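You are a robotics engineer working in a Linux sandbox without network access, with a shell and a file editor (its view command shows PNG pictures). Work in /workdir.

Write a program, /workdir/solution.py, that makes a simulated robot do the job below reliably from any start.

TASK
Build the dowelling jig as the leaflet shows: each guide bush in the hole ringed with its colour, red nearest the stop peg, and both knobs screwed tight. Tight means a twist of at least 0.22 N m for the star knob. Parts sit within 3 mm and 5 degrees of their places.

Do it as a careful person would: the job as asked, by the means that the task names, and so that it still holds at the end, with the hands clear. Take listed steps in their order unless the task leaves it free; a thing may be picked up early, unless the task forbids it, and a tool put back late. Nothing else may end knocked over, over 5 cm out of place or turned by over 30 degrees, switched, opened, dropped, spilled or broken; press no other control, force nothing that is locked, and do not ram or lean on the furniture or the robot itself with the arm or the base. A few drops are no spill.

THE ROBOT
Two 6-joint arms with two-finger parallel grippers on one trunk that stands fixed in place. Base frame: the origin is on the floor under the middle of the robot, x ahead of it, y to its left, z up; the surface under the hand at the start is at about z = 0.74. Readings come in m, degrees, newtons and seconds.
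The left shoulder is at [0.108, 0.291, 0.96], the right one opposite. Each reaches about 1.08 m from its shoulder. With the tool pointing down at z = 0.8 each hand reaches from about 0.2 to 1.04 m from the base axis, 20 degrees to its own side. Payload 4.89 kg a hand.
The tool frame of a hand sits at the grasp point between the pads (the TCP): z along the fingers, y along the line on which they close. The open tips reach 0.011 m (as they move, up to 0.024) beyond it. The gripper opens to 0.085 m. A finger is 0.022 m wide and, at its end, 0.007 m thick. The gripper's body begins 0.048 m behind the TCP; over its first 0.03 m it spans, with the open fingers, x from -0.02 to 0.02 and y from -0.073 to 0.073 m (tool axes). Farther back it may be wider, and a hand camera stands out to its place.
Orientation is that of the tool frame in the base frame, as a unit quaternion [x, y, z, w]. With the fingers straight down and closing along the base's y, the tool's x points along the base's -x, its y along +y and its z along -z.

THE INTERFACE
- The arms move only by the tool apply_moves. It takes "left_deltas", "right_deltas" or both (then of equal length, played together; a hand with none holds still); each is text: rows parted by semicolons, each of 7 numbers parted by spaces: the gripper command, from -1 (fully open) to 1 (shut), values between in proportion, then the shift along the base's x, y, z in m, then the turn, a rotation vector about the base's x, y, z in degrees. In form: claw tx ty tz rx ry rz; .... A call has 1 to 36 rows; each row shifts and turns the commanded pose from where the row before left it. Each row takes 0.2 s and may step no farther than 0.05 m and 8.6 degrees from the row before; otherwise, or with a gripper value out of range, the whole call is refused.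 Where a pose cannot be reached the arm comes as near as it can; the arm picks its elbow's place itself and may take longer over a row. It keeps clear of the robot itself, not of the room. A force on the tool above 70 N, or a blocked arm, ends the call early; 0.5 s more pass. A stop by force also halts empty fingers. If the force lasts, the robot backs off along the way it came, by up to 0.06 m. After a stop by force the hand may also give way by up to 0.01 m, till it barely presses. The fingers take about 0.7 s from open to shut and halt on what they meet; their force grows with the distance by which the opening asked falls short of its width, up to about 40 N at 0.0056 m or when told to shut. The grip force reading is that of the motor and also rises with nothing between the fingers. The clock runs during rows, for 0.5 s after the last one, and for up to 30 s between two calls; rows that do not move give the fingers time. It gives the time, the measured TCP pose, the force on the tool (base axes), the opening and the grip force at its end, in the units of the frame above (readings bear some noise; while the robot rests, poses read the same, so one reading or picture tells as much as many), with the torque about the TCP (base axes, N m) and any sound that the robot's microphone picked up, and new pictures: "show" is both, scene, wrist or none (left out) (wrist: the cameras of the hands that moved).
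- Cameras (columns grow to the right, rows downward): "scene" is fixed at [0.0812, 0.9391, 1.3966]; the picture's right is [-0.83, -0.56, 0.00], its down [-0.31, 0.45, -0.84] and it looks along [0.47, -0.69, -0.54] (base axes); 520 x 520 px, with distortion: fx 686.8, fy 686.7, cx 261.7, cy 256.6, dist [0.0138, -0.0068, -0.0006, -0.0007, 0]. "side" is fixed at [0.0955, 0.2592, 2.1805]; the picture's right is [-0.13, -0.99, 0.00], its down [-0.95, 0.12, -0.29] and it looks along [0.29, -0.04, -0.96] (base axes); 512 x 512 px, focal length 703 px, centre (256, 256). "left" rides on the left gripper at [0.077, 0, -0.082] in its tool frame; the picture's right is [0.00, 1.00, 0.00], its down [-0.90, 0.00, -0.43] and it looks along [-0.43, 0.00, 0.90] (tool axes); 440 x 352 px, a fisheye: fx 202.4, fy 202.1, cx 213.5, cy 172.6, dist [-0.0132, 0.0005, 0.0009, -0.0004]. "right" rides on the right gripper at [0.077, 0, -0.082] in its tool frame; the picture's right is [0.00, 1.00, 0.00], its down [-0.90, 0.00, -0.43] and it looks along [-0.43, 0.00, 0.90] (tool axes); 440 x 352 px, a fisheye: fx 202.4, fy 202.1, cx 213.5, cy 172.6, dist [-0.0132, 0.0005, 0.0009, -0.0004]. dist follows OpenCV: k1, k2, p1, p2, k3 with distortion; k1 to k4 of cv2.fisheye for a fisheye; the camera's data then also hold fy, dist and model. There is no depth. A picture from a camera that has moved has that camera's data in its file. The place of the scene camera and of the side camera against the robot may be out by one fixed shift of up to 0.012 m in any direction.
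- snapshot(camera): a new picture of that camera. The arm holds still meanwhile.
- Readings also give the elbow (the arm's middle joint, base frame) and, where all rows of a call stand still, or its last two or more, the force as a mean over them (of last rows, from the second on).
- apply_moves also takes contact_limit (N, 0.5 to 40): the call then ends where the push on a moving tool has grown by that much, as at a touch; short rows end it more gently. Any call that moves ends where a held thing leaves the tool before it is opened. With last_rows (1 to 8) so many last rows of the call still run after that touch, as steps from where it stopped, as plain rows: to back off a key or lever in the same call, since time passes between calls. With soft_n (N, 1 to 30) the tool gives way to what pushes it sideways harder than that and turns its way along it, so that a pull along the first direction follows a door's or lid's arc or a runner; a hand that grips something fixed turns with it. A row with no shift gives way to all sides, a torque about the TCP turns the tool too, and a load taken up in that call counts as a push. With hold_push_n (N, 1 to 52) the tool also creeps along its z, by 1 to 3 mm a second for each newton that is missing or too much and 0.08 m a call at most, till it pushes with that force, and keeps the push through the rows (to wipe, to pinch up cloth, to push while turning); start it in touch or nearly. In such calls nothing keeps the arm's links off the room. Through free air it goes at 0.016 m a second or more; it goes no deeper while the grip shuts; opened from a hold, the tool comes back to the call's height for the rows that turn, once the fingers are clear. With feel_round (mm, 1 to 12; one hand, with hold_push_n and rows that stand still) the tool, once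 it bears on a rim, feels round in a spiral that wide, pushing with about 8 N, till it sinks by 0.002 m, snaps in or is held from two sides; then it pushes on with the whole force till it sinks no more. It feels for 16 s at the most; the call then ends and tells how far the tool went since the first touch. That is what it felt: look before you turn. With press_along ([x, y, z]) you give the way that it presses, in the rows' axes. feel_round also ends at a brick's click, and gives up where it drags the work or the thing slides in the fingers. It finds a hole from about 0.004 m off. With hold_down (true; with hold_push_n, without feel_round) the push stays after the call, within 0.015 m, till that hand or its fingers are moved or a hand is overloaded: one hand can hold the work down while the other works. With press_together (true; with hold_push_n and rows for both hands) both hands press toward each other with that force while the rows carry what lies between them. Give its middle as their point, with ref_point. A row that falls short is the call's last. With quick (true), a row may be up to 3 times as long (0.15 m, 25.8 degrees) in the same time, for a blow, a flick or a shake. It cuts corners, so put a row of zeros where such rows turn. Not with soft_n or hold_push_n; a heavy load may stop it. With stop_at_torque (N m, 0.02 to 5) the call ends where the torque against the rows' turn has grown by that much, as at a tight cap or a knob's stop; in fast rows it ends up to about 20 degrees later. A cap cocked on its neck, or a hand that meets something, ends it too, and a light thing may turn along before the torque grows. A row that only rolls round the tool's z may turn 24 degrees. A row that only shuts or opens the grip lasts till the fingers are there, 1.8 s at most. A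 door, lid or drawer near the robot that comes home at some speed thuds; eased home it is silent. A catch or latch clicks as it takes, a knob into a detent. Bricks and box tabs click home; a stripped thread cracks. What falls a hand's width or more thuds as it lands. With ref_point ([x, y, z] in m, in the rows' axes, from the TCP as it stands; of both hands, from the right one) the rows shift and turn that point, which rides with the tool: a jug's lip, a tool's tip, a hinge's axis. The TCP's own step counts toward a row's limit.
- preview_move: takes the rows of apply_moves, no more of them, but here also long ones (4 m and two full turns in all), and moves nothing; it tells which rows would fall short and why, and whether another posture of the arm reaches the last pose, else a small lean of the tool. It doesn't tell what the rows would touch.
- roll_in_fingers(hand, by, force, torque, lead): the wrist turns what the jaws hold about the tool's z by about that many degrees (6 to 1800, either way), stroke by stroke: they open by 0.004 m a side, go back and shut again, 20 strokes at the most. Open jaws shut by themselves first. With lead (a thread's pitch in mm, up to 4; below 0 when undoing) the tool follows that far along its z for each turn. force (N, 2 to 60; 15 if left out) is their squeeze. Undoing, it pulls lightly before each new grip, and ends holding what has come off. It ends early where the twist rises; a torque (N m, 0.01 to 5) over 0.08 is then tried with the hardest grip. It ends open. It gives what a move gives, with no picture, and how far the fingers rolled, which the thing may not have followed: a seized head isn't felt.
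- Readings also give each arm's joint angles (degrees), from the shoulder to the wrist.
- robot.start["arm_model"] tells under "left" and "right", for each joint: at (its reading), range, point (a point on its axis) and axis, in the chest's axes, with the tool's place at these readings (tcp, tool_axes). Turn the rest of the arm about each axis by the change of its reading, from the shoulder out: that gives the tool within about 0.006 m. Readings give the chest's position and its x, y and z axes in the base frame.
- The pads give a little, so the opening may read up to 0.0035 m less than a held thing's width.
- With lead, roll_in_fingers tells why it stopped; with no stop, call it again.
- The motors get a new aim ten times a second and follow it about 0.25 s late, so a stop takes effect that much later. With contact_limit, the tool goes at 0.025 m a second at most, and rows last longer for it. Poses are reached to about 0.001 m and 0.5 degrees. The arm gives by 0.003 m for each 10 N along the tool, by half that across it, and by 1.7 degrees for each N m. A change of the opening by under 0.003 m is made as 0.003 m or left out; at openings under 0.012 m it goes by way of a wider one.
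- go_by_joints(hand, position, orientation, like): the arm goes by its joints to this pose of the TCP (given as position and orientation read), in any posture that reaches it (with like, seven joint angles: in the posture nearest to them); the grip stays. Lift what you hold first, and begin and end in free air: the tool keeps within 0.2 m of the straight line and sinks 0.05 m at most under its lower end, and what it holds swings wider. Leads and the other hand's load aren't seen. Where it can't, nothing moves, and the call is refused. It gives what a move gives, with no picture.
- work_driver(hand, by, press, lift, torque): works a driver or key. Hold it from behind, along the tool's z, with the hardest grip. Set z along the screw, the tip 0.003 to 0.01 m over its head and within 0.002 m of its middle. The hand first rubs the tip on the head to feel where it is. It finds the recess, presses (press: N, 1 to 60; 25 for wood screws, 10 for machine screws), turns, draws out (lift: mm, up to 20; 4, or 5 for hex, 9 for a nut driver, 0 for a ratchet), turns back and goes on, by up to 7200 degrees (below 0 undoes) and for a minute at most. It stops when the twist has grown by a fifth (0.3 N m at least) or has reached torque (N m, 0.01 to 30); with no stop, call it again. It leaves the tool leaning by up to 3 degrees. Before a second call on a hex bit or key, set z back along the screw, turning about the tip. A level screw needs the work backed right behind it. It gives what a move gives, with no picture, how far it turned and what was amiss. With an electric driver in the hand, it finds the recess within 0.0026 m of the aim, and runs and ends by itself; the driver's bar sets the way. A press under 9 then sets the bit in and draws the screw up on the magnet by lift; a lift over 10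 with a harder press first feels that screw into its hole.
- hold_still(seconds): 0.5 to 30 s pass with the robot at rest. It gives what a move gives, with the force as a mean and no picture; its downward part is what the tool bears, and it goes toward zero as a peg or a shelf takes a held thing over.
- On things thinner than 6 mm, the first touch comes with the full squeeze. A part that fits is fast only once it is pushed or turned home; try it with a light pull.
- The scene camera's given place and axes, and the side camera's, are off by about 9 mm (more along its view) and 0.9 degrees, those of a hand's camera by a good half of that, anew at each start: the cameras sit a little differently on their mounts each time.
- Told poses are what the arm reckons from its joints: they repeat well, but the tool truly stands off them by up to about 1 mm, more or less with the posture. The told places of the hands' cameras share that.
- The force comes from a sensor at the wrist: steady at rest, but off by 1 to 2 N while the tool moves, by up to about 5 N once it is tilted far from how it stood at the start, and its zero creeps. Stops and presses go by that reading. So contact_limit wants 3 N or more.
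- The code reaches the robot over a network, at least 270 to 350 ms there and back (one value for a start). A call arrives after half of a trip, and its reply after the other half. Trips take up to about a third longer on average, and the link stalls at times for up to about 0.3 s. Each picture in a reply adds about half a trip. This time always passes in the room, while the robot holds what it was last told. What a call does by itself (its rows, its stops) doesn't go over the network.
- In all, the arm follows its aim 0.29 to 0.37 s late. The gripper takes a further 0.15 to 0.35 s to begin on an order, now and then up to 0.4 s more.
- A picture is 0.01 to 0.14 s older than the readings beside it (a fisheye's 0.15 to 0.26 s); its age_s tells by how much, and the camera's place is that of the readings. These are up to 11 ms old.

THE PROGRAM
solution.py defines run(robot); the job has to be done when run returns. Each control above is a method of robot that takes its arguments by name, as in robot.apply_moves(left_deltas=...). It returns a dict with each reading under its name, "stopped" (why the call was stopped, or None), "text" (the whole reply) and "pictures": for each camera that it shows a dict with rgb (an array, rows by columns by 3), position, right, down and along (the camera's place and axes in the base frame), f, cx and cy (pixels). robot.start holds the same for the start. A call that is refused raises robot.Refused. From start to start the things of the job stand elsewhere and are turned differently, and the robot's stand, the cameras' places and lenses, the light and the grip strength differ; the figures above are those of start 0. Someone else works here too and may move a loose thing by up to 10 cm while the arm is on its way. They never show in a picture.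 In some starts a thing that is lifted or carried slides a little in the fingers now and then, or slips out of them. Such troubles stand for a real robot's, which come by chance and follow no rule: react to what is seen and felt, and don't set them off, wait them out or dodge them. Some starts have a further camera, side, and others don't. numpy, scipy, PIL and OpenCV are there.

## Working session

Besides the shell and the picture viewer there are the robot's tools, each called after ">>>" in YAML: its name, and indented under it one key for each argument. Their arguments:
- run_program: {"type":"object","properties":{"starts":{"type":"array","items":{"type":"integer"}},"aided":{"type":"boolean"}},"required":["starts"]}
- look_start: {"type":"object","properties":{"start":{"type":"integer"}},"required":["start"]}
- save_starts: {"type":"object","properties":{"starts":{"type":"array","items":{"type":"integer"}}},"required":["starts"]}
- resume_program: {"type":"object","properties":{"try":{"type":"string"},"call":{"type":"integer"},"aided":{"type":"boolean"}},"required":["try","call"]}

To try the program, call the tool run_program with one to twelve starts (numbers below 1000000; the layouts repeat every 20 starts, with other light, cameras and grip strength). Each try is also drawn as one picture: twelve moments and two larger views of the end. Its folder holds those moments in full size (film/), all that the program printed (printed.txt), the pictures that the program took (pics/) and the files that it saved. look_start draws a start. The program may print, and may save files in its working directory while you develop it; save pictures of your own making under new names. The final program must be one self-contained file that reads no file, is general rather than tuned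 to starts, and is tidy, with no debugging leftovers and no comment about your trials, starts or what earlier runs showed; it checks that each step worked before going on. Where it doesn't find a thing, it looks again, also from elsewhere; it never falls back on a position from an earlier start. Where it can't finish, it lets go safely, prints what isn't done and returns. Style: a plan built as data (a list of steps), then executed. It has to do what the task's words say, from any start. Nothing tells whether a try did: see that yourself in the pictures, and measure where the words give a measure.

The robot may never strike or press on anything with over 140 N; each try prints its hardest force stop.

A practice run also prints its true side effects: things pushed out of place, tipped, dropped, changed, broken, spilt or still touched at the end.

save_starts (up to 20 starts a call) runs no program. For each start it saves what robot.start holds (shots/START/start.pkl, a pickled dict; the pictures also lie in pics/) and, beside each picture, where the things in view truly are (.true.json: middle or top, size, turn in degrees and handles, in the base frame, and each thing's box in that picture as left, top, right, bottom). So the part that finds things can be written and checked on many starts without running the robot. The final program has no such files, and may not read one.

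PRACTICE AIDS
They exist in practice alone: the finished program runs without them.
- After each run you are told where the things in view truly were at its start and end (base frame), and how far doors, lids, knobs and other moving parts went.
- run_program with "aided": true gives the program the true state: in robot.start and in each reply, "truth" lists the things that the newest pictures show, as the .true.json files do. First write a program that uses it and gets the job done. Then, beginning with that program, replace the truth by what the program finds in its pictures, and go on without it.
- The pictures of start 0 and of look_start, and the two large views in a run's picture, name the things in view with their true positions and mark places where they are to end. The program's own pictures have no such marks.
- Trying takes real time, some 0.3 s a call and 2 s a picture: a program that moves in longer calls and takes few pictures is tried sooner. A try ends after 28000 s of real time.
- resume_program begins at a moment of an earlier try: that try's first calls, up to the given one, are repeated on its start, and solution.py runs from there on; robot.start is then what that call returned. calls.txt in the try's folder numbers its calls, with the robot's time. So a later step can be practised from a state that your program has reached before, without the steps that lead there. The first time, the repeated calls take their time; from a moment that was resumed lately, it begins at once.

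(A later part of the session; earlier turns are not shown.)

View /workdir/runs/028_start206/film.png

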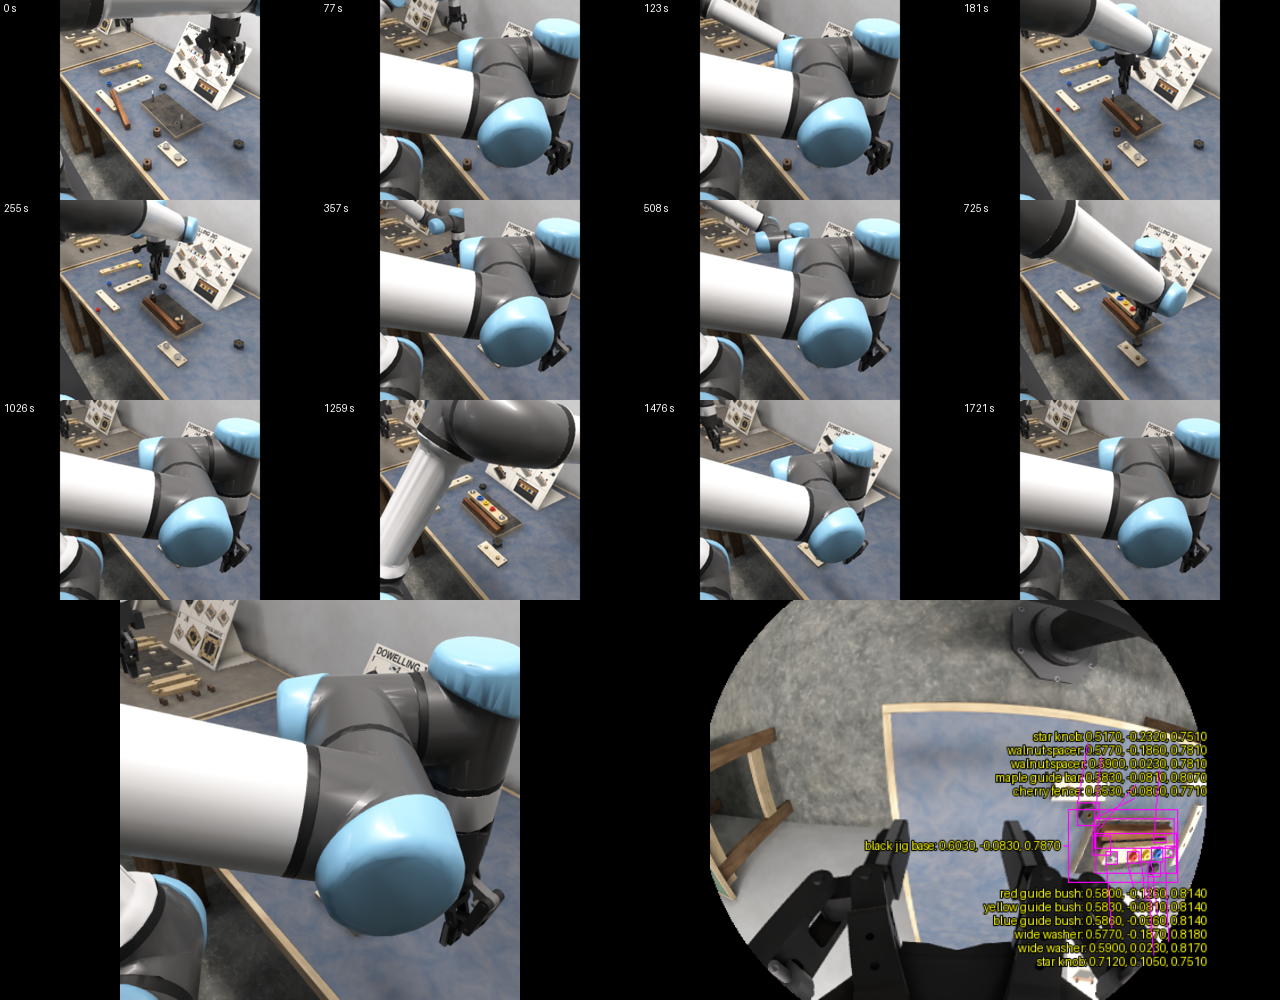

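```bash
cd /workdir && wc -l src/*.py && cat src/50_arms.py
```

```text
  250 src/10_geometry.py
  231 src/20_views.py
  116 src/30_fitting.py
  208 src/40_finding.py
  188 src/50_arms.py
  242 src/60_bench.py
  368 src/70_steps.py
  113 src/80_plan.py
 1716 total


# ---------------------------------------------------------------- moving the arms

DOWN = turn(Y, 180)
FULL_OPENING, SPARE = 0.085, 10 * MM
ARM_LENGTH, WRIST_AHEAD, WRIST_ASIDE, WRIST_ABOVE = 0.817, 0.1, 0.134, 0.242


class Trouble(Exception):
    """Something did not go as it should."""


class Misfit(Trouble):
    """The part in the hand does not go into its place."""


class Misheld(Trouble):
    """The part in the hand is held so that it cannot be put in."""


class Stuck(Trouble):
    """An arm cannot follow its way."""


class Lost(Trouble):
    """A part is not where it was thought to be."""

    def __init__(self, thing, how):
        super().__init__(f'the {thing.kind.name} {how}')
        self.thing = thing


def hand_pose(x, y, z, yaw=0, pitch=0):
    """The fingers down, or pitched forward; at yaw 0 the camera is on the robot's side."""
    return flat_pose(x, y, z, yaw) @ turn(Y, -pitch) @ DOWN


def as_text(rows):
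    return '; '.join(' '.join(f'{value:.5f}' for value in row) for row in rows)


class Arm:
    def __init__(self, rig, side, sign):
        self.rig, self.side, self.sign = rig, side, sign
        self.root, self.shoulder = np.array([0.06, sign * 0.42, 0.96]), np.array([0.108, sign * 0.291])
        self.parked = hand_pose(0.40, sign * 0.48, 1.0)
        self.asked_opening = FULL_OPENING
        self.mount = np.zeros(6)
        self.load, self.load_width = None, 0.0

    def read(self, name):
        return self.rig.reading[f'{self.side}_{name}']

    @property
    def pose(self):
        return make_pose(self.read('position'), Rotation.from_quat(self.read('orientation')).as_matrix())

    @property
    def opening(self):
        return self.read('grip_width')

    @property
    def other(self):
        return self.rig.right if self is self.rig.left else self.rig.left

    @property
    def held(self):
        """The load, which is kept in the tool's frame, in the robot's."""
        return Thing(self.load.kind, self.pose @ self.load.pose)

    def view(self):
        view = View(self.rig.reading['pictures'][self.side], self.pose, self.opening, self.mount, self.rig.table)
        view.held = [self.held] if self.load else []
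        return view

    def heading(self, pose):
        """The direction from the shoulder to a pose, and the wrist's roll there."""
        ahead, aside = pose[:2, 3] - self.shoulder
        bearing = np.arctan2(aside, ahead) / DEG
        _, _, sine, cosine = Rotation.from_matrix((pose @ DOWN)[:3, :3]).as_quat()
        return bearing, wrap(2 * np.arctan2(sine, cosine) / DEG - bearing)

    def overreach(self, point):
        """How far a point lies beyond the stretched arm with its fingers down; below 0 where it lies within reach."""
        ahead, aside, up = point + WRIST_ABOVE * Z - self.root
        outward = np.sqrt(max(ahead ** 2 + aside ** 2 - WRIST_ASIDE ** 2, 0)) - WRIST_AHEAD
        return np.hypot(outward, up) - ARM_LENGTH

    def within_reach(self, pose):
        while self.overreach(pose[:3, 3]) > -5 * MM:
            pose = shift(*unit((self.root - pose[:3, 3])[:2]) * MM) @ pose
        return pose

    def line(self, start, end, stride=0.04):
        """Poses, a row apart, on a straight way that keeps the wrist's roll off its stop."""
        yaws = [sum(self.heading(pose)) for pose in (start, end)]
        tilts = [Rotation.from_matrix((pose @ DOWN @ turn(Z, -yaw))[:3, :3]).as_rotvec(degrees=True)
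                 for pose, yaw in zip((start, end), yaws)]
        turning = abs(yaws[1] - yaws[0]) + np.linalg.norm(tilts[1] - tilts[0])
        count = int(max(distance(start, end) / stride, turning / 8.3)) + 1
        ends = np.array([np.r_[pose[:3, 3], tilt, yaw] for pose, tilt, yaw in zip((start, end), tilts, yaws)])
        mixes = np.linspace(*ends, count + 1)[1:]
        return [shift(*mix[:3]) @ turn(mix[3:6], 1) @ turn(Z, mix[6]) @ DOWN for mix in mixes]

    def way(self, waypoints, stride=0.04):
        legs = zip([self.pose] + waypoints, waypoints)
        return [self.within_reach(pose) for start, end in legs for pose in self.line(start, end, stride)]

    def rows(self, poses, count):
        """The rows that lead through the poses, made up to a count with rows that stand still."""
        claw = 1 - 2 * self.asked_opening / FULL_OPENING
        steps = [[claw, *(b[:3, 3] - a[:3, 3]), *turn_between(a, b)] for a, b in zip([self.pose] + poses, poses)]
        return steps + [[claw] + [0] * 6] * (count - len(steps))

    def reaches(self, waypoints):
        poses = self.way(waypoints)
        rows = self.rows(poses[::-(len(poses) // Rig.MOST_ROWS + 1)][::-1], 0)
        return 'every row is in reach' in self.rig.robot.preview_move(**{f'{self.side}_deltas': as_text(rows)})['text']

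    def go(self, *waypoints, stride=0.04, **options):
        return self.rig.move({self: self.way(list(waypoints), stride)}, **options)

    def look(self, *waypoints, **options):
        self.go(*waypoints, rest=3, show='wrist', **options)
        return self.view()

    def unwind(self):
        """Goes to its parking place joint by joint, back into the posture in which it began."""
        self.rig.call('go_by_joints', hand=self.side, position=self.parked[:3, 3].tolist(),
                      orientation=Rotation.from_matrix(self.parked[:3, :3]).as_quat().tolist(),
                      like=self.rig.robot.start[f'{self.side}_joint angles'])

    def set_opening(self, opening):
        self.asked_opening = min(opening, FULL_OPENING)
        self.rig.call('apply_moves', **{f'{self.side}_deltas': as_text(self.rows([], 5))})

    def grip(self, load, width):
        """Shuts the fingers, and tells whether they hold something of this width."""
        self.set_opening(0)
        print('  grip', self.opening, self.read('grasp_force'))  # DEV
        if -4 * MM < self.opening - width < 3 * MM:
            self.load, self.load_width = load, self.opening
        else:
            self.set_opening(max(self.opening, width) + SPARE)
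        return bool(self.load)

    def release(self):
        self.load = None
        self.set_opening(self.load_width + SPARE)


class Rig:
    """The robot, its latest readings, and the corners of the table before it."""
    MOST_ROWS = 36

    def __init__(self, robot):
        self.robot, self.reading, self.table = robot, robot.start, None
        self.arms = self.left, self.right = Arm(self, 'left', 1), Arm(self, 'right', -1)

    @property
    def holder(self):
        return next((arm for arm in self.arms if arm.load), None)

    def call(self, control, **arguments):
        self.reading = getattr(self.robot, control)(**arguments)
        for arm in self.arms:
            if arm.load and arm.opening < arm.load_width - 5 * MM:
                dropped, arm.load = arm.held, None
                print('  DROP', self.reading['stopped'], dropped.middle / MM)  # DEV
                raise Lost(dropped, 'slipped out of the fingers')
        return self.reading

    def move(self, ways, rest=1, show='none', **options):
        """Plays each arm's poses. Tells whether it was stopped, which only a move with options may be."""
        count = max(map(len, ways.values())) + rest
        rows = {arm: arm.rows(poses, count) for arm, poses in ways.items()}
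        for first in range(0, count, self.MOST_ROWS):
            last = first + self.MOST_ROWS
            deltas = {f'{arm.side}_deltas': as_text(rows[arm][first:last]) for arm in rows}
            stop = self.call('apply_moves', show=show if last >= count else 'none', **deltas, **options)['stopped']
            if stop and not options:
                raise Trouble(f'a move was stopped: {stop}')
            if stop:
                return True
            if 'out of reach' in self.reading['text']:
                raise Stuck('an arm fell short of its way')
        return False
```

```bash
cd /workdir && cat src/60_bench.py
```

```text
# ---------------------------------------------------------------- keeping track of the bench

TRAVEL_Z = 0.94
LEAFLET_LOOKS = [(0.50, 0.17, 1.04, 0, 35), (0.48, 0.32, 1.02, -20, 35), (0.46, 0.17, 0.98, 15, 45)]
SURVEY = [(0.42, 0.16, 0.95, 0), (0.42, 0.42, 0.95, 0), (0.55, 0.32, 0.88, 100), (0.60, 0.32, 0.88, 0),
          (0.55, 0.32, 0.88, -100), (0.60, 0.14, 0.95, 0), (0.78, 0.14, 0.95, 0), (0.80, 0.42, 0.95, 0)]
SECOND_SURVEY = [(0.66, 0.46, 0.92, 50), (0.36, 0.36, 0.92, 100), (0.36, 0.20, 0.92, -60), (0.68, 0.22, 0.92, -60)]
FINDING_ORDER = [BASE, BAR, FENCE, RED, YELLOW, BLUE, WASHER, SPACER, KNOB, PEG]
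CLEAR_LEAD, MOST_MISFIT = 0.15, 0.6


def gap_to(tool, opening, cloud):
    """The distance from a hand to the nearest of some points; below 0 where one lies inside it."""
    points = carry(invert(tool), cloud[np.linalg.norm(cloud - tool[:3, 3], axis=1) < 0.25])
    boxes = hand_boxes(opening)
    beyond = np.maximum(boxes[:, :1] - points, points - boxes[:, 1:])
    return np.min(np.linalg.norm(beyond.clip(0), axis=-1) + beyond.max(-1).clip(None, 0), initial=0.1)


def unperched(kind):
    return FLAT_WASHER if kind is WASHER else kind


class Bench:
    """What stands on the table and where, and the ways over it."""

    def __init__(self, rig):
        self.rig = rig
        self.leaflet = self.base = None
        self.racks, self.loose, self.fitted = [], [], []
        self.failed_grips, self.doubted = [], []

    def things(self, but=None):
        return [thing for thing in [self.leaflet, self.base] + self.racks + self.loose + self.fitted
                if thing and thing is not but]

    def arm_for(self, point):
        return self.rig.left if point[1] > 0 else self.rig.right

    def cramped(self, arm, pose, margin):
        """Whether the hand or its load would come within a margin of the leaflet or of the wall behind it."""
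        if not self.leaflet:
            return False
        load = carry(pose, arm.load.cloud()[::5] if arm.load else np.zeros((1, 3)))
        farthest = max(pose[0, 3] + max(0.085, 0.115 * pose[0, 0]), load[:, 0].max())
        return (farthest + margin > self.leaflet.pose[0, 3] + WALL_BEHIND_LEAFLET or self.leaflet.contains(load, margin)
                or gap_to(pose, arm.asked_opening, self.leaflet.cloud()[::3]) < margin)

    def drawn_back(self, arm, pose):
        """The pose, drawn back toward the robot until it has room."""
        while any(self.cramped(arm, shift(x=-back) @ pose, 0.035) for back in (0, 0.1, 0.2)) and pose[0, 3] > 0.35:
            pose = shift(x=-0.02) @ pose
        return pose

    def route(self, arm, goal):
        """Waypoints up, across and down to a pose, round the leaflet where need be."""
        ends = [at_height(pose, max(pose[2, 3], TRAVEL_Z)) for pose in (arm.pose, goal)]
        for limit in (1.2, 0.7, 0.62, 0.54, 0.46):
            across = [shift(x=min(0, limit - pose[0, 3])) @ pose for pose in ends]
            if not any(self.cramped(arm, pose, 0.02) for pose in arm.line(*across)[:-1]):
                break
        waypoints = [arm.pose]
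        for pose in (ends[0], *across, ends[1], goal):
            if distance(pose, waypoints[-1]) > 0.1 * MM or np.abs(turn_between(pose, waypoints[-1])).max() > 0.01:
                waypoints.append(pose)
        return waypoints[1:]

    def park(self, arm):
        try:
            if distance(arm.pose, arm.parked) > 0.01:
                arm.go(*self.route(arm, arm.parked))
        except Stuck:
            if arm.pose[2, 3] < TRAVEL_Z - 0.02:
                raise
            arm.unwind()

    def park_both(self):
        for arm in self.rig.arms:
            self.park(arm)

    def look_from(self, arm, pose):
        self.park(arm.other)
        return arm.look(*self.route(arm, pose))

    def glance(self, routes):
        """Views from where the arms get to on their routes, be it short of the ends."""
        try:
            self.rig.move({arm: arm.way(route) for arm, route in routes.items()}, rest=3, show='wrist')
        except Stuck:
            self.rig.move({arm: [] for arm in routes}, rest=3, show='wrist')
        return [arm.view() for arm in routes]

    def look_with_both(self, x, y, z, yaw, pitch=0):
        poses = {arm: hand_pose(x, arm.sign * y, z, arm.sign * yaw, pitch) for arm in self.rig.arms}
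        return self.glance({arm: [self.drawn_back(arm, pose)] for arm, pose in poses.items()})

    def look_closely(self, point, z, yaws=(-50, 50), arm=None):
        """Views of a point from different sides."""
        arm = arm or self.arm_for(point)
        poses = [hand_pose(*point[:2], z, yaw) @ shift(x=-0.02) for yaw in yaws]
        if arm.heading(arm.pose)[1] > 0:
            poses.reverse()
        self.park(arm.other)
        return [view for pose in poses for view in self.glance({arm: self.route(arm, self.drawn_back(arm, pose))})]

    def candidates(self, kind, count, views, anywhere):
        """Where a kind of part may be: as parts are laid out, or anywhere, which takes in the tops of other things."""
        places = [(kind, None)]
        if anywhere:
            decks = [self.base] + self.racks + [thing for thing in self.fitted + self.loose if thing.kind is BAR]
            places += [(unperched(kind), deck) for deck in decks + [None] * (kind.perch > 0)]
        fits = [fit for sought, deck in places
                for fit in search(sought, views, self.rig.table, self.things(), count, deck)]
        return sorted(fits, key=lambda fit: -fit.match)

    def find(self, kind, count, views, anywhere=False):
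        """Up to so many parts of a kind. Doubtful places get a closer look, which is added to the views."""
        fits = self.candidates(kind, count, views, anywhere)
        weakest = fits[count - 1].match if len(fits) >= count else 0
        rivals = [fit for fit in fits[:count + 2] if fit.match > max(weakest - CLEAR_LEAD, kind.least_match / 2)]
        print(kind.name, [(round(float(f.match), 2), f.middle / MM, round(lean_of(f.pose))) for f in rivals])  # DEV
        unsure = len(rivals) > count or weakest < kind.least_match
        doubtful = [fit for fit in rivals
                    if (unsure and fit.match < weakest + CLEAR_LEAD) or anywhere or lean_of(fit.pose) > 20]
        if doubtful:
            for fit in doubtful:
                views += self.look_closely(fit.middle, max(0.87, fit.middle[2] + 0.1), (-75, 75))
            fits = self.candidates(kind, count, views, anywhere)
            print('  again', [(round(float(f.match), 2), f.middle / MM, round(lean_of(f.pose))) for f in fits[:count + 1]])  # DEV
        return [fit for fit in fits[:count] if fit.match > kind.least_match]

    def find_all(self, kind, count, views, anywhere=False):
        for stations in ([], SECOND_SURVEY):
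            for station in stations:
                views += self.look_from_both(*station)
            found = self.find(kind, count, views, anywhere)
            if len(found) == count:
                return found
        raise Trouble(f'no {kind.name} is to be seen')

    def look_from_both(self, *station):
        for arm in self.rig.arms:
            if arm.sign * arm.pose[1, 3] < 0.13 or arm.pose[2, 3] < 0.91:
                self.park(arm)
        return self.look_with_both(*station)

    def sight_leaflet(self):
        """Looks ahead until the leaflet is seen, and gives the pair of views that show it."""
        for station in LEAFLET_LOOKS:
            pair = self.look_with_both(*station)
            self.leaflet = find_leaflet(pair)
            if self.leaflet:
                return pair
        raise Trouble('no leaflet is to be seen')

    def line_up_cameras(self):
        """Looks the table over until its pattern tells how the hand cameras sit, and gives the pairs of views."""
        pairs = []
        for stations in (SURVEY, SECOND_SURVEY):
            pairs += [self.look_with_both(*station) for station in stations]
            (self.rig.left.mount, self.rig.right.mount), misfits = zip(*map(calibrate, zip(*pairs)))
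            print('misfits', misfits)  # DEV
            if max(misfits) < MOST_MISFIT:
                return pairs
        raise Trouble('the cameras could not be lined up')

    def survey(self, kinds):
        """Finds the leaflet, the table, the base, the racks and these parts."""
        views = []
        for pair in [self.sight_leaflet()] + self.line_up_cameras():
            for arm, view in zip(self.rig.arms, pair):
                view.remount(arm.mount)
                views.append(view)
        self.leaflet = fit_leaflet(self.leaflet.pose, views)
        far_edge = self.leaflet.pose[0, 3] + TABLE_BEHIND_LEAFLET
        self.rig.table = np.minimum(table_top(views), (far_edge, np.inf)).astype(np.float32)
        print('leaflet', self.leaflet.match, self.leaflet.pose[:3, 3], self.rig.table.ravel())  # DEV
        for view in views:
            view.refer_to(self.rig.table)
        self.base, = self.find_all(BASE, 1, views)
        for kind in FINDING_ORDER[1:]:
            if kind is WASHER:
                blocks = find_racks(views, self.rig.table, self.things())
                self.racks = [block for block in blocks if block.middle[0] < self.leaflet.pose[0, 3] + 0.05]
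            self.loose += self.find_all(kind, kinds.count(kind), views)

    def find_again(self, thing):
        """Looks for a lost thing near its last place, all over the table, and over its seat if it was on the jig."""
        def promise(fit):
            failures = sum(np.linalg.norm(tool[:2, 3] - fit.middle[:2]) < 0.02 for tool in self.failed_grips)
            return fit.match - 0.1 * failures - CLEAR_LEAD * ramp(np.linalg.norm(fit.middle - thing.middle), 0, 0.3)

        self.loose = [other for other in self.loose if other is not thing]
        kind = WASHER if thing.kind is FLAT_WASHER else thing.kind
        views = self.look_closely(thing.middle, 0.96)
        views += [view for x, y, _, yaw in SURVEY for view in self.look_from_both(x, y, 0.95, yaw)]
        found = self.find(kind, 2, views, anywhere=True)
        if any(other.contains(thing.cloud(), 2 * MM) for other in [self.base] + self.fitted):
            near = self.look_closely(thing.middle, 0.92, (-75, 75))
            raised = [Thing(unperched(kind), shift(z=z * MM) @ thing.pose) for z in range(0, 25, 6)]
            fits = [follow(guess, near, self.things(), rise=3, tip=2) for guess in raised]
            found += [fit for fit in fits if fit.match > kind.least_match]
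        self.loose.append(max(found or self.find_all(kind, 1, views, anywhere=True), key=promise))

    def jig(self):
        """The base with what has been fitted to it, as one thing."""
        parts = [Thing(part.kind, invert(self.base.pose) @ part.pose) for part in self.fitted]
        return Thing(replace(BASE, paint='any', parts=parts), self.base.pose)

    def move_jig(self, motion):
        for thing in [self.base] + self.fitted:
            thing.pose = motion @ thing.pose

    def sight_jig(self, views, blockers=(), ends=False):
        """Follows the jig, and tells whether it was seen, if asked with its ends and not only its long sides.

        A faint sighting counts only if it shows no change.
        """
        jig, blockers = self.jig(), [self.leaflet, *self.racks, *self.loose, *blockers]
        seen = follow(jig, views, blockers)
        moved = np.linalg.norm(seen.cloud() - jig.cloud(), axis=1).max()
        print(f'  jig {seen.match:.2f}', (seen.middle - jig.middle)[:2] / MM, round(wrap(yaw_of(seen.pose) - yaw_of(jig.pose)), 2), edge_match(jig.kind, seen.pose, views, blockers, facing=[seen.pose[:3, 0]]))  # DEV
        if seen.match < (0.2 if moved < 2.5 * MM else 0.4):
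            return False
        if ends and edge_match(jig.kind, seen.pose, views, blockers, facing=[seen.pose[:3, 0]])[0] < 0.25:
            return False
        self.move_jig(seen.pose @ invert(jig.pose))
        return True

    def find_jig(self):
        """Looks for the jig with an empty hand, from high up and from three sides."""
        jig, holder = self.jig(), self.rig.holder
        views = self.look_closely(jig.middle, 1.0, (-60, 0, 60), holder and holder.other)
        known = [self.leaflet] + self.racks + self.loose
        fits = [follow(jig, views, known)] + search(jig.kind, views, self.rig.table, known, 1)
        seen = max(fits, key=lambda fit: fit.match)
        print(f'  find_jig {seen.match:.2f}', (seen.middle - jig.middle)[:2] / MM, round(wrap(yaw_of(seen.pose) - yaw_of(jig.pose)), 2), np.array([f.match for f in fits]))  # DEV
        if seen.match < 0.25:
            raise Trouble('the jig is not to be seen')
        self.move_jig(seen.pose @ invert(jig.pose))
```

```bash
cd /workdir && cat src/70_steps.py
```

```text
# ---------------------------------------------------------------- picking up

MEETING = (0.48, 0.0, 0.93)
TIPPED, SLANT, BARRED = 60, 20, 100


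@dataclass(eq=False)
class Hold:
    """The tool's pose in a part's frame, what the fingers span there, and a cost for being second best."""
    pose: np.ndarray
    width: float
    cost: float = 0.0


def hold_at(spot, width, depth=0.0, cost=0.0):
    """The hold that comes down a spot's z axis until the finger tips are so deep."""
    return Hold(spot @ shift(z=tip_reach(width) - depth) @ DOWN, width, cost)


def top_holds(kind, tips):
    """The holds from which a part can be put in place, with the finger tips at this height of it."""
    if kind.long:
        return [hold_at(turn(Z, end) @ shift(-offset * MM, 0, tips), kind.width, cost=0.02 * rank)
                for rank, offset in enumerate((25, 35, 12, -10)) for end in (0, 180)]
    spans = {yaw: max(kind.width, np.ptp(kind.solids[0].corners @ turn(Z, yaw)[:2, 1]))
             for yaw in range(0, 360, kind.period // 2 or 15)}
    return [hold_at(turn(Z, yaw) @ shift(z=tips), span, cost=(span - kind.width) / (3 * MM))
            for yaw, span in spans.items()]


def tipped_holds(part):
    """The holds on a part that lies on its side or top which leave room for the other hand."""
    kind, lying = part.kind, lean_of(part.pose) < 135
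    facing = turn(X, -90 if lying else 180)
    if kind.long:
        width = kind.deck - kind.stem if lying else kind.width
        return [hold_at(shift(x * MM, 0, kind.middle[2]) @ facing @ turn(Z, yaw), width, depth * MM,
                        cost=0.4 * (abs(x) > 45) + 0.3 * (depth < 9))
                for x in (-97, -45, 45, 97) for yaw in (0, 180) for depth in ((9, 1) if lying else (1,))]
    spot = shift(z=kind.stem - (13 if lying else 2) * MM) @ facing
    return [hold_at(spot @ turn(Z, yaw), 2 * kind.solids[-1].corners.max(), (kind.width / 2 - 3 * MM) * lying)
            for yaw in range(-90, 270, 180 if lying else 30)]


def slanted(hold, angle):
    """The hold leant about the line on which the fingers close, which reaches nearer to the robot's body."""
    pivot = shift(-np.sign(angle) * 6 * MM, 0, tip_reach(hold.width))
    return replace(hold, pose=hold.pose @ shift(z=-1.5 * MM) @ pivot @ turn(Y, angle) @ invert(pivot))


def slant_of(load):
    """The angle by which the hold on a load is slanted."""
    ahead, _, down = load.pose[:3, 0 if load.kind.long else 2]
    return -wrap(np.arctan2(ahead, down) / DEG, 90)


def crowding(tool, opening, things):
    """A cost that grows steeply as the hand comes near to things, or would meet the table."""
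    gaps = np.array([gap_to(tool, opening, thing.cloud()) - 0.012 * (thing.kind is LEAFLET) for thing in things])
    lowest = tool[2, 3] + (hand_boxes(opening) * tool[2, :3]).min(1).sum(1).min()
    return np.exp(-gaps / (4 * MM)).sum() + max(TABLE - lowest, 0) / MM


def strain(arm, point):
    """A cost for stretching out to a point and for reaching over to the other arm's side."""
    across, beyond = -arm.sign * point[1], arm.overreach(point)
    return 0.5 * max(across, 0) + 0.3 * ramp(beyond, -0.06, -0.015) + BARRED * (across > 0.28 or beyond > -0.015)


def awkwardness(arm, tool):
    roll = abs(arm.heading(tool)[1])
    return 0.05 * (roll / 180) ** 2 + BARRED * (roll > 163) + strain(arm, tool[:3, 3])


def over_seat(bench, step):
    """About where the tool stands before it lowers a step's part."""
    return carry(bench.base.pose @ step.seat, (step.entry + step.kind.grip_z + 0.03) * Z)


def cheapest(options):
    return min(options, key=lambda option: option[0])


def best_seat(bench, step, arm, hold):
    """Of the part's right poses on the jig, the one that suits this arm and hold best, after its cost."""
    options = []
    for yaw in range(0, 360, step.kind.period if step.kind.long else 15):
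        seat = bench.base.pose @ step.seat @ turn(Z, yaw)
        tool = shift(z=step.short) @ seat @ hold
        options.append((crowding(tool, step.kind.width + SPARE, bench.things()) + awkwardness(arm, tool), seat))
    return cheapest(options)


def best_meeting(giver, kind, hold):
    """How to hand over a part so held: the cost, the part's pose in the air, and the other hand's hold on it.

    Hands that face each other meet higher up and aslant, which keeps both wrists bent.
    """
    angle = lean_of(hold @ DOWN)
    place = shift(*MEETING) @ flat_pose(0, 0, 0.12 * (angle > 135), 25 * giver.sign * (angle > 135))
    taking, facing = (place @ turn(X, sign * giver.sign * angle / 2) @ DOWN for sign in (1, -1))
    options = []
    for top in top_holds(kind, max(kind.grip_z, kind.stem + MM)):
        giving = taking @ invert(top.pose) @ hold
        askew = 1 - giving[:3, 2] @ facing[:3, 2]
        apart = abs(top.pose[0, 3] - hold[0, 3]) if kind.long else 0.07
        roll = abs(giver.heading(giving)[1])
        cost = 200 * askew + (roll / 180) ** 2 + 20 * abs(apart - 0.07) + BARRED * (roll > 135 or apart < 0.06)
        options.append((cost + top.cost, taking @ invert(top.pose), top))
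    return cheapest(options)


def sequel_cost(bench, step, arm, hold):
    """A cost for what follows a grip: setting the part down to grip it anew, handing it over, and putting it in."""
    if abs(slant_of(Thing(step.kind, invert(hold)))) > SLANT / 2:
        return 8
    if lean_of(hold @ DOWN) > TIPPED:
        return best_meeting(arm, step.kind, hold)[0] + min(strain(arm.other, over_seat(bench, step)), 2)
    seating = best_seat(bench, step, arm, hold)[0] if step.kind.long else 0
    return seating + min(strain(arm, over_seat(bench, step)), 2)


def choose_hold(bench, step, part):
    """The arm, hold and opening, within reach, that keep farthest from everything else, now and later."""
    kind = part.kind
    holds = tipped_holds(part) if lean_of(part.pose) > TIPPED else top_holds(kind, kind.grip_z)
    foot = np.r_[part.middle[:2], part.cloud()[:, 2].min()]
    around = [thing for thing in bench.things(but=part) if not thing.contains(foot, 2 * MM + kind.perch)]
    options = []
    for hold in holds + [slanted(hold, angle) for hold in holds for angle in (-SLANT, SLANT)]:
        tool = part.pose @ hold.pose
        now, opening = cheapest([(crowding(tool, hold.width + spare, around) + cost, hold.width + spare)
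                                 for spare, cost in ((SPARE, 0), (SPARE / 2, 0.15))])
        now += sum(distance(tool, failed) < 5 * MM and np.linalg.norm(turn_between(tool, failed)) < 40
                   for failed in bench.failed_grips)
        for arm in bench.rig.arms:
            if arm.overreach(tool[:3, 3]) < -8 * MM:
                cost = hold.cost + now + awkwardness(arm, tool) + 10 * bench.cramped(arm, tool, 0)
                options.append((cost + sequel_cost(bench, step, arm, hold.pose), arm, hold, opening))
    for _, arm, hold, opening in sorted(options, key=lambda option: option[0]):
        print(f'  hold cost {_:.2f}', arm.side, round(arm.heading(part.pose @ hold.pose)[1]), hold.pose[:3, 3] / MM, round(opening / MM))  # DEV
        bench.park(arm.other)
        if arm.reaches(bench.route(arm, shift(x=-0.005, z=-0.005) @ part.pose @ hold.pose)):
            return arm, hold, opening
    raise Lost(part, 'is out of reach')


def nearest_twin(thing, pose):
    """Of the poses in which a thing looks the same, the one nearest to a pose."""
    skew = yaw_of(invert(pose) @ thing.pose)
    return thing.pose @ turn(Z, (wrap(skew, thing.kind.period) if thing.kind.period else 0) - skew)


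def take_hold(bench, step):
    """Comes down on a part for a step, looking twice on the way, and grips it."""
    seat = carry(bench.base.pose, step.seat[:3, 3])
    parts = [thing for thing in bench.loose if thing.kind.name == step.kind.name]
    part = min(parts, key=lambda thing: np.linalg.norm(thing.middle - seat))
    arm, hold, arm.asked_opening = choose_hold(bench, step, part)
    clear = part.cloud()[:, 2].max() + 5 * MM - carry(part.pose @ hold.pose, tip_reach(hold.width) * Z)[2]
    for look, back in ((partial(bench.look_from, arm), clear + 0.05), (arm.look, clear)):
        seen = follow(part, [look(part.pose @ hold.pose @ shift(z=-back))], bench.things(but=part))
        print(f'  seen {seen.match:.2f}', (seen.middle - part.middle)[:2] / MM, round(lean_of(seen.pose)))  # DEV
        if seen.match < part.kind.least_match * (0.6 if np.linalg.norm(seen.middle - part.middle) < 2 * MM else 1):
            raise Lost(part, 'is not where it was')
        part.pose = nearest_twin(seen, part.pose)
    tool = part.pose @ hold.pose
    arm.go(tool, stride=0.004, contact_limit=5)
    note('at', (invert(tool) @ arm.pose)[:3, 3] / MM, arm.rig.reading['stopped'])  # DEV
    miss = carry(invert(arm.pose), tool[:3, 3])
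    load = Thing(part.kind, shift(miss[0], 0, miss[2]) @ invert(hold.pose))
    if np.linalg.norm(miss) > 3 * MM or not arm.grip(load, hold.width):
        bench.failed_grips.append(tool)
        raise Lost(part, 'could not be gripped')
    bench.loose.remove(part)


def lift(arm):
    part = arm.held
    if arm.go(shift(z=0.02) @ arm.pose, stride=0.005, rest=0, contact_limit=8):
        arm.release()
        raise Lost(part, 'does not come free')


def sight_load(arm, view):
    """Measures how the part lies in the fingers, and tells how well it showed. A short one slides only along them."""
    kind, axes = arm.load.kind, view.tool[:3, :3]
    view.held = []
    way, slides = axes[:, 0 if kind.long else 2], np.arange(-7, 7.1, 0.5) * MM
    matches = edge_match(kind, arm.held.pose, [view], [], np.outer(slides, way), width=2.0, facing=[way])
    guess = shift(*way * slides[np.argmax(matches * ramp(np.abs(slides), 40 * MM, 0))]) @ arm.held.pose
    if kind.long:
        seen = refine(kind, guess, [view], [], (2, 0.4, 1.5, 0.3, 3, 1), axes, reaches=(5, 3, 2, 1.5))
    else:
        seen = refine(kind, guess, [view], [], (0.5, 0.4, 2.5, 0.3, 0.5, 3), axes, reaches=(2, 1.5, 1.5))
    load = Thing(kind, invert(view.tool) @ seen.pose)
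    print(f'  load {seen.match:.2f}', (load.middle - arm.load.middle) / MM, turn_between(arm.load.pose, load.pose), arm.opening)  # DEV
    if seen.match > kind.least_match:
        arm.load = load
    view.held = [arm.held]
    return seen.match


def hand_over(bench, giver):
    """Passes a tipped part to the other hand, which takes it from its top."""
    taker, kind = giver.other, giver.load.kind
    _, in_air, top = best_meeting(giver, kind, invert(giver.load.pose))
    sight_load(giver, bench.look_from(giver, in_air @ invert(giver.load.pose)))
    taking = giver.held.pose @ top.pose
    taker.asked_opening = top.width + SPARE
    taker.go(*bench.route(taker, taking @ shift(z=-0.1)), taking @ shift(z=-0.04))
    taker.go(taking, stride=0.004, contact_limit=5)
    note('meet', (invert(taking) @ taker.pose)[:3, 3] / MM, turn_between(taking, taker.pose), bench.rig.reading['stopped'], giver.read('joint angles'), taker.read('joint angles'))  # DEV
    taken = distance(taker.pose, taking) < 3 * MM and taker.grip(Thing(kind, invert(top.pose)), top.width)
    if taken:
        giver.release()
        giver.go(giver.pose @ shift(z=-0.035), stride=0.02)
    taker.go(taker.pose @ shift(z=-0.08), stride=0.02)
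    if not taken or taker.opening > top.width + 0.6 * MM:
        raise Misheld(f'the {kind.name} was not handed over squarely')


# ---------------------------------------------------------------- putting in place

KNOB_TORQUE, THREAD_PITCH = 0.35, 1.25
MOST_SLIDE, SEAT_TOLERANCE, LEAST_LOAD_MATCH = 9 * MM, 3 * MM, 0.33


def doubt_hold(bench, step, why):
    """Has the part gripped anew, unless that has been done twice already to no avail."""
    bench.doubted.append(step)
    if bench.doubted.count(step) <= 2:
        raise Misheld(f'the {step.name} {why}')


def line_up(bench, step, arm):
    """Sights the part and the jig, brings the part just over its place, and tells its pose there."""
    on_base = invert(bench.base.pose) @ best_seat(bench, step, arm, invert(arm.load.pose))[1]
    hover = bench.base.pose @ shift(y=-on_base[1, 3]) @ on_base @ invert(arm.load.pose)
    views = [bench.look_from(arm, at_height(hover, TRAVEL_Z))]
    first_match = sight_load(arm, views[0])
    if not bench.sight_jig(views, ends=not step.kind.long):
        bench.find_jig()
        views = []
    views.append(bench.look_from(arm, shift(z=step.entry + 0.015) @ bench.base.pose @ on_base @ invert(arm.load.pose)))
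    last_match = sight_load(arm, views[-1])
    faint = last_match < min(LEAST_LOAD_MATCH, 0.7 * first_match) or max(first_match, last_match) < LEAST_LOAD_MATCH
    if faint:
        doubt_hold(bench, step, 'has shifted in the fingers')
    if not bench.sight_jig(views):
        raise Misfit('the jig is not where it was')
    seat = bench.base.pose @ on_base
    arm.go(shift(z=step.entry + 4 * MM) @ seat @ invert(arm.load.pose), stride=0.01, rest=2)
    return seat


def height_over(arm, seat):
    return arm.held.pose[2, 3] - seat[2, 3]


def note(*words):  # DEV
    print('  ' + ' '.join(str(word)[:70] for word in words))  # DEV


def report(arm, seat, what):  # DEV
    off = invert(seat) @ arm.pose @ arm.load.pose  # DEV
    print(f'  {what}', off[:3, 3] / MM, turn_between(np.eye(4), off), arm.read('force'), arm.read('wrist_torque')[2], arm.opening, [l[:14] + l[44:80] for l in arm.rig.reading['text'].split('\n') if not l.startswith(('left', 'right', 't:', 'chest', 'truth'))])  # DEV


def lower(step, arm, seat):
    """Lowers the part toward its seat for as long as it gets on, and tells how high over it it is then."""
    goal, before = step.short or -1.5 * MM, np.inf
    while goal + MM < height_over(arm, seat) < before - MM:
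        before = height_over(arm, seat)
        arm.go(shift(z=goal - before) @ arm.pose, stride=0.003, contact_limit=6)
        report(arm, seat, 'lowered')  # DEV
    return height_over(arm, seat)


def enter(step, arm, seat):
    """Lowers the part into its hole or over its stud, feeling for the way if it, or one end of it, meets the rim."""
    if lower(step, arm, seat) > (SEAT_TOLERANCE if step.kind.long else step.entry - 4 * MM):
        arm.go(rest=3, hold_push_n=10, feel_round=4)
        report(arm, seat, 'felt')  # DEV
        found = 'held from two sides' in arm.rig.reading['text']
        if lower(step, arm, seat) > step.entry - (0 if found else 4 * MM):
            raise Misfit(f'the {step.name} does not go in')


def press_home(step, arm, seat):
    enter(step, arm, seat)
    for force in (12, 28):
        arm.go(rest=10, hold_push_n=force)
        report(arm, seat, 'pushed')  # DEV
        if height_over(arm, seat) < 1.5 * MM:
            break
    if height_over(arm, seat) > MOST_SLIDE:
        raise Misfit(f'the {step.name} does not go home')
    arm.release()


def slip_on(step, arm, seat):
    enter(step, arm, seat)
    arm.release()


def tighten(arm):
    """Rolls a knob in the fingers until it is tight."""
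    for _ in range(4):
        text = arm.rig.call('roll_in_fingers', hand=arm.side, by=1800, force=15, torque=KNOB_TORQUE,
                            lead=THREAD_PITCH)['text']
        note('rolled', arm.pose[:3, 3] / MM, [l for l in text.split('\n') if not l.startswith(('left', 'right', 't:', 'chest', 'truth'))][-1:], text.split('rolled')[1][:7])  # DEV
        arm.asked_opening = arm.opening
        if 'torque asked for' in text or 'nothing' in text:
            break
    return 'torque asked for' in text


def screw_tight(step, arm, seat):
    if height_over(arm, seat) > step.entry - 4 * MM:
        enter(step, arm, seat)
    arm.load = None
    if not tighten(arm):
        raise Lost(Thing(step.kind, seat), 'does not come tight')


def check_seated(bench, step, arm):
    """Looks from two sides whether the part sits in its place, and from two more before it judges that it does not."""
    part = Thing(step.kind, bench.base.pose @ step.seat)
    for z, yaws in ((0.92, (-50, 50)), (0.9, (-100, 0, 100))):
        views = bench.look_closely(part.middle, z, yaws, arm)
        if not bench.sight_jig(views, [part], ends=not step.kind.long):
            bench.find_jig()
        part.pose = bench.base.pose @ step.seat
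        seen = follow(part, views, bench.things(), rise=3, tip=0.5)
        ends = [part.kind.middle + x * part.kind.long * X for x in (-0.1, 0.1)]
        offsets = carry(seen.pose, ends) - carry(part.pose, ends)
        off = np.linalg.norm(np.maximum(offsets, offsets * (1, 1, 0.5)), axis=1).max()
        print(f'  placed {seen.match:.2f}', (invert(part.pose) @ seen.pose)[:3, 3] / MM, f'{off / MM:.1f}')  # DEV
        if seen.match > 0.22 and off < SEAT_TOLERANCE:
            spin = yaw_of(invert(part.pose) @ seen.pose) if part.kind is KNOB else 0
            return bench.fitted.append(Thing(part.kind, part.pose @ turn(Z, spin)))
    raise Lost(part, 'does not sit in its place')


def put_away(bench, arm):
    """Sets the hand's load down on a free piece of the table that both arms reach, and gives it as it was let go."""
    level = turn(Z, 90) @ DOWN @ turn(Y, slant_of(arm.load))
    cloud = carry(level, arm.load.cloud()[::3])
    height = TABLE + max(-cloud[:, 2].min(), tip_reach(arm.opening) + MM)
    options = []
    for spot in ground_grid((0.39, 0.76, -0.45, 0.46), 0.03, height).reshape(-1, 3):
        tool = shift(*spot) @ level
        inset = min(cv2.pointPolygonTest(bench.rig.table, point, True) for point in (spot + cloud)[::3, :2].tolist())
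        taken = any(thing.contains(spot + cloud, 0.02) for thing in bench.things())
        cost = BARRED * (taken or inset < 0.05 or bench.cramped(arm, tool, 0.02)) + awkwardness(arm, tool)
        cost += crowding(tool, arm.opening + SPARE, bench.things()) + min(strain(arm.other, spot), 2)
        options.append((cost + distance(tool, arm.pose), tool))
    tool = cheapest(options)[1]
    bench.park(arm.other)
    arm.go(*bench.route(arm, shift(z=0.02) @ tool))
    arm.go(tool, stride=0.003, contact_limit=5)
    arm.go(rest=8, hold_push_n=5)
    part = arm.held
    arm.release()
    return part
```

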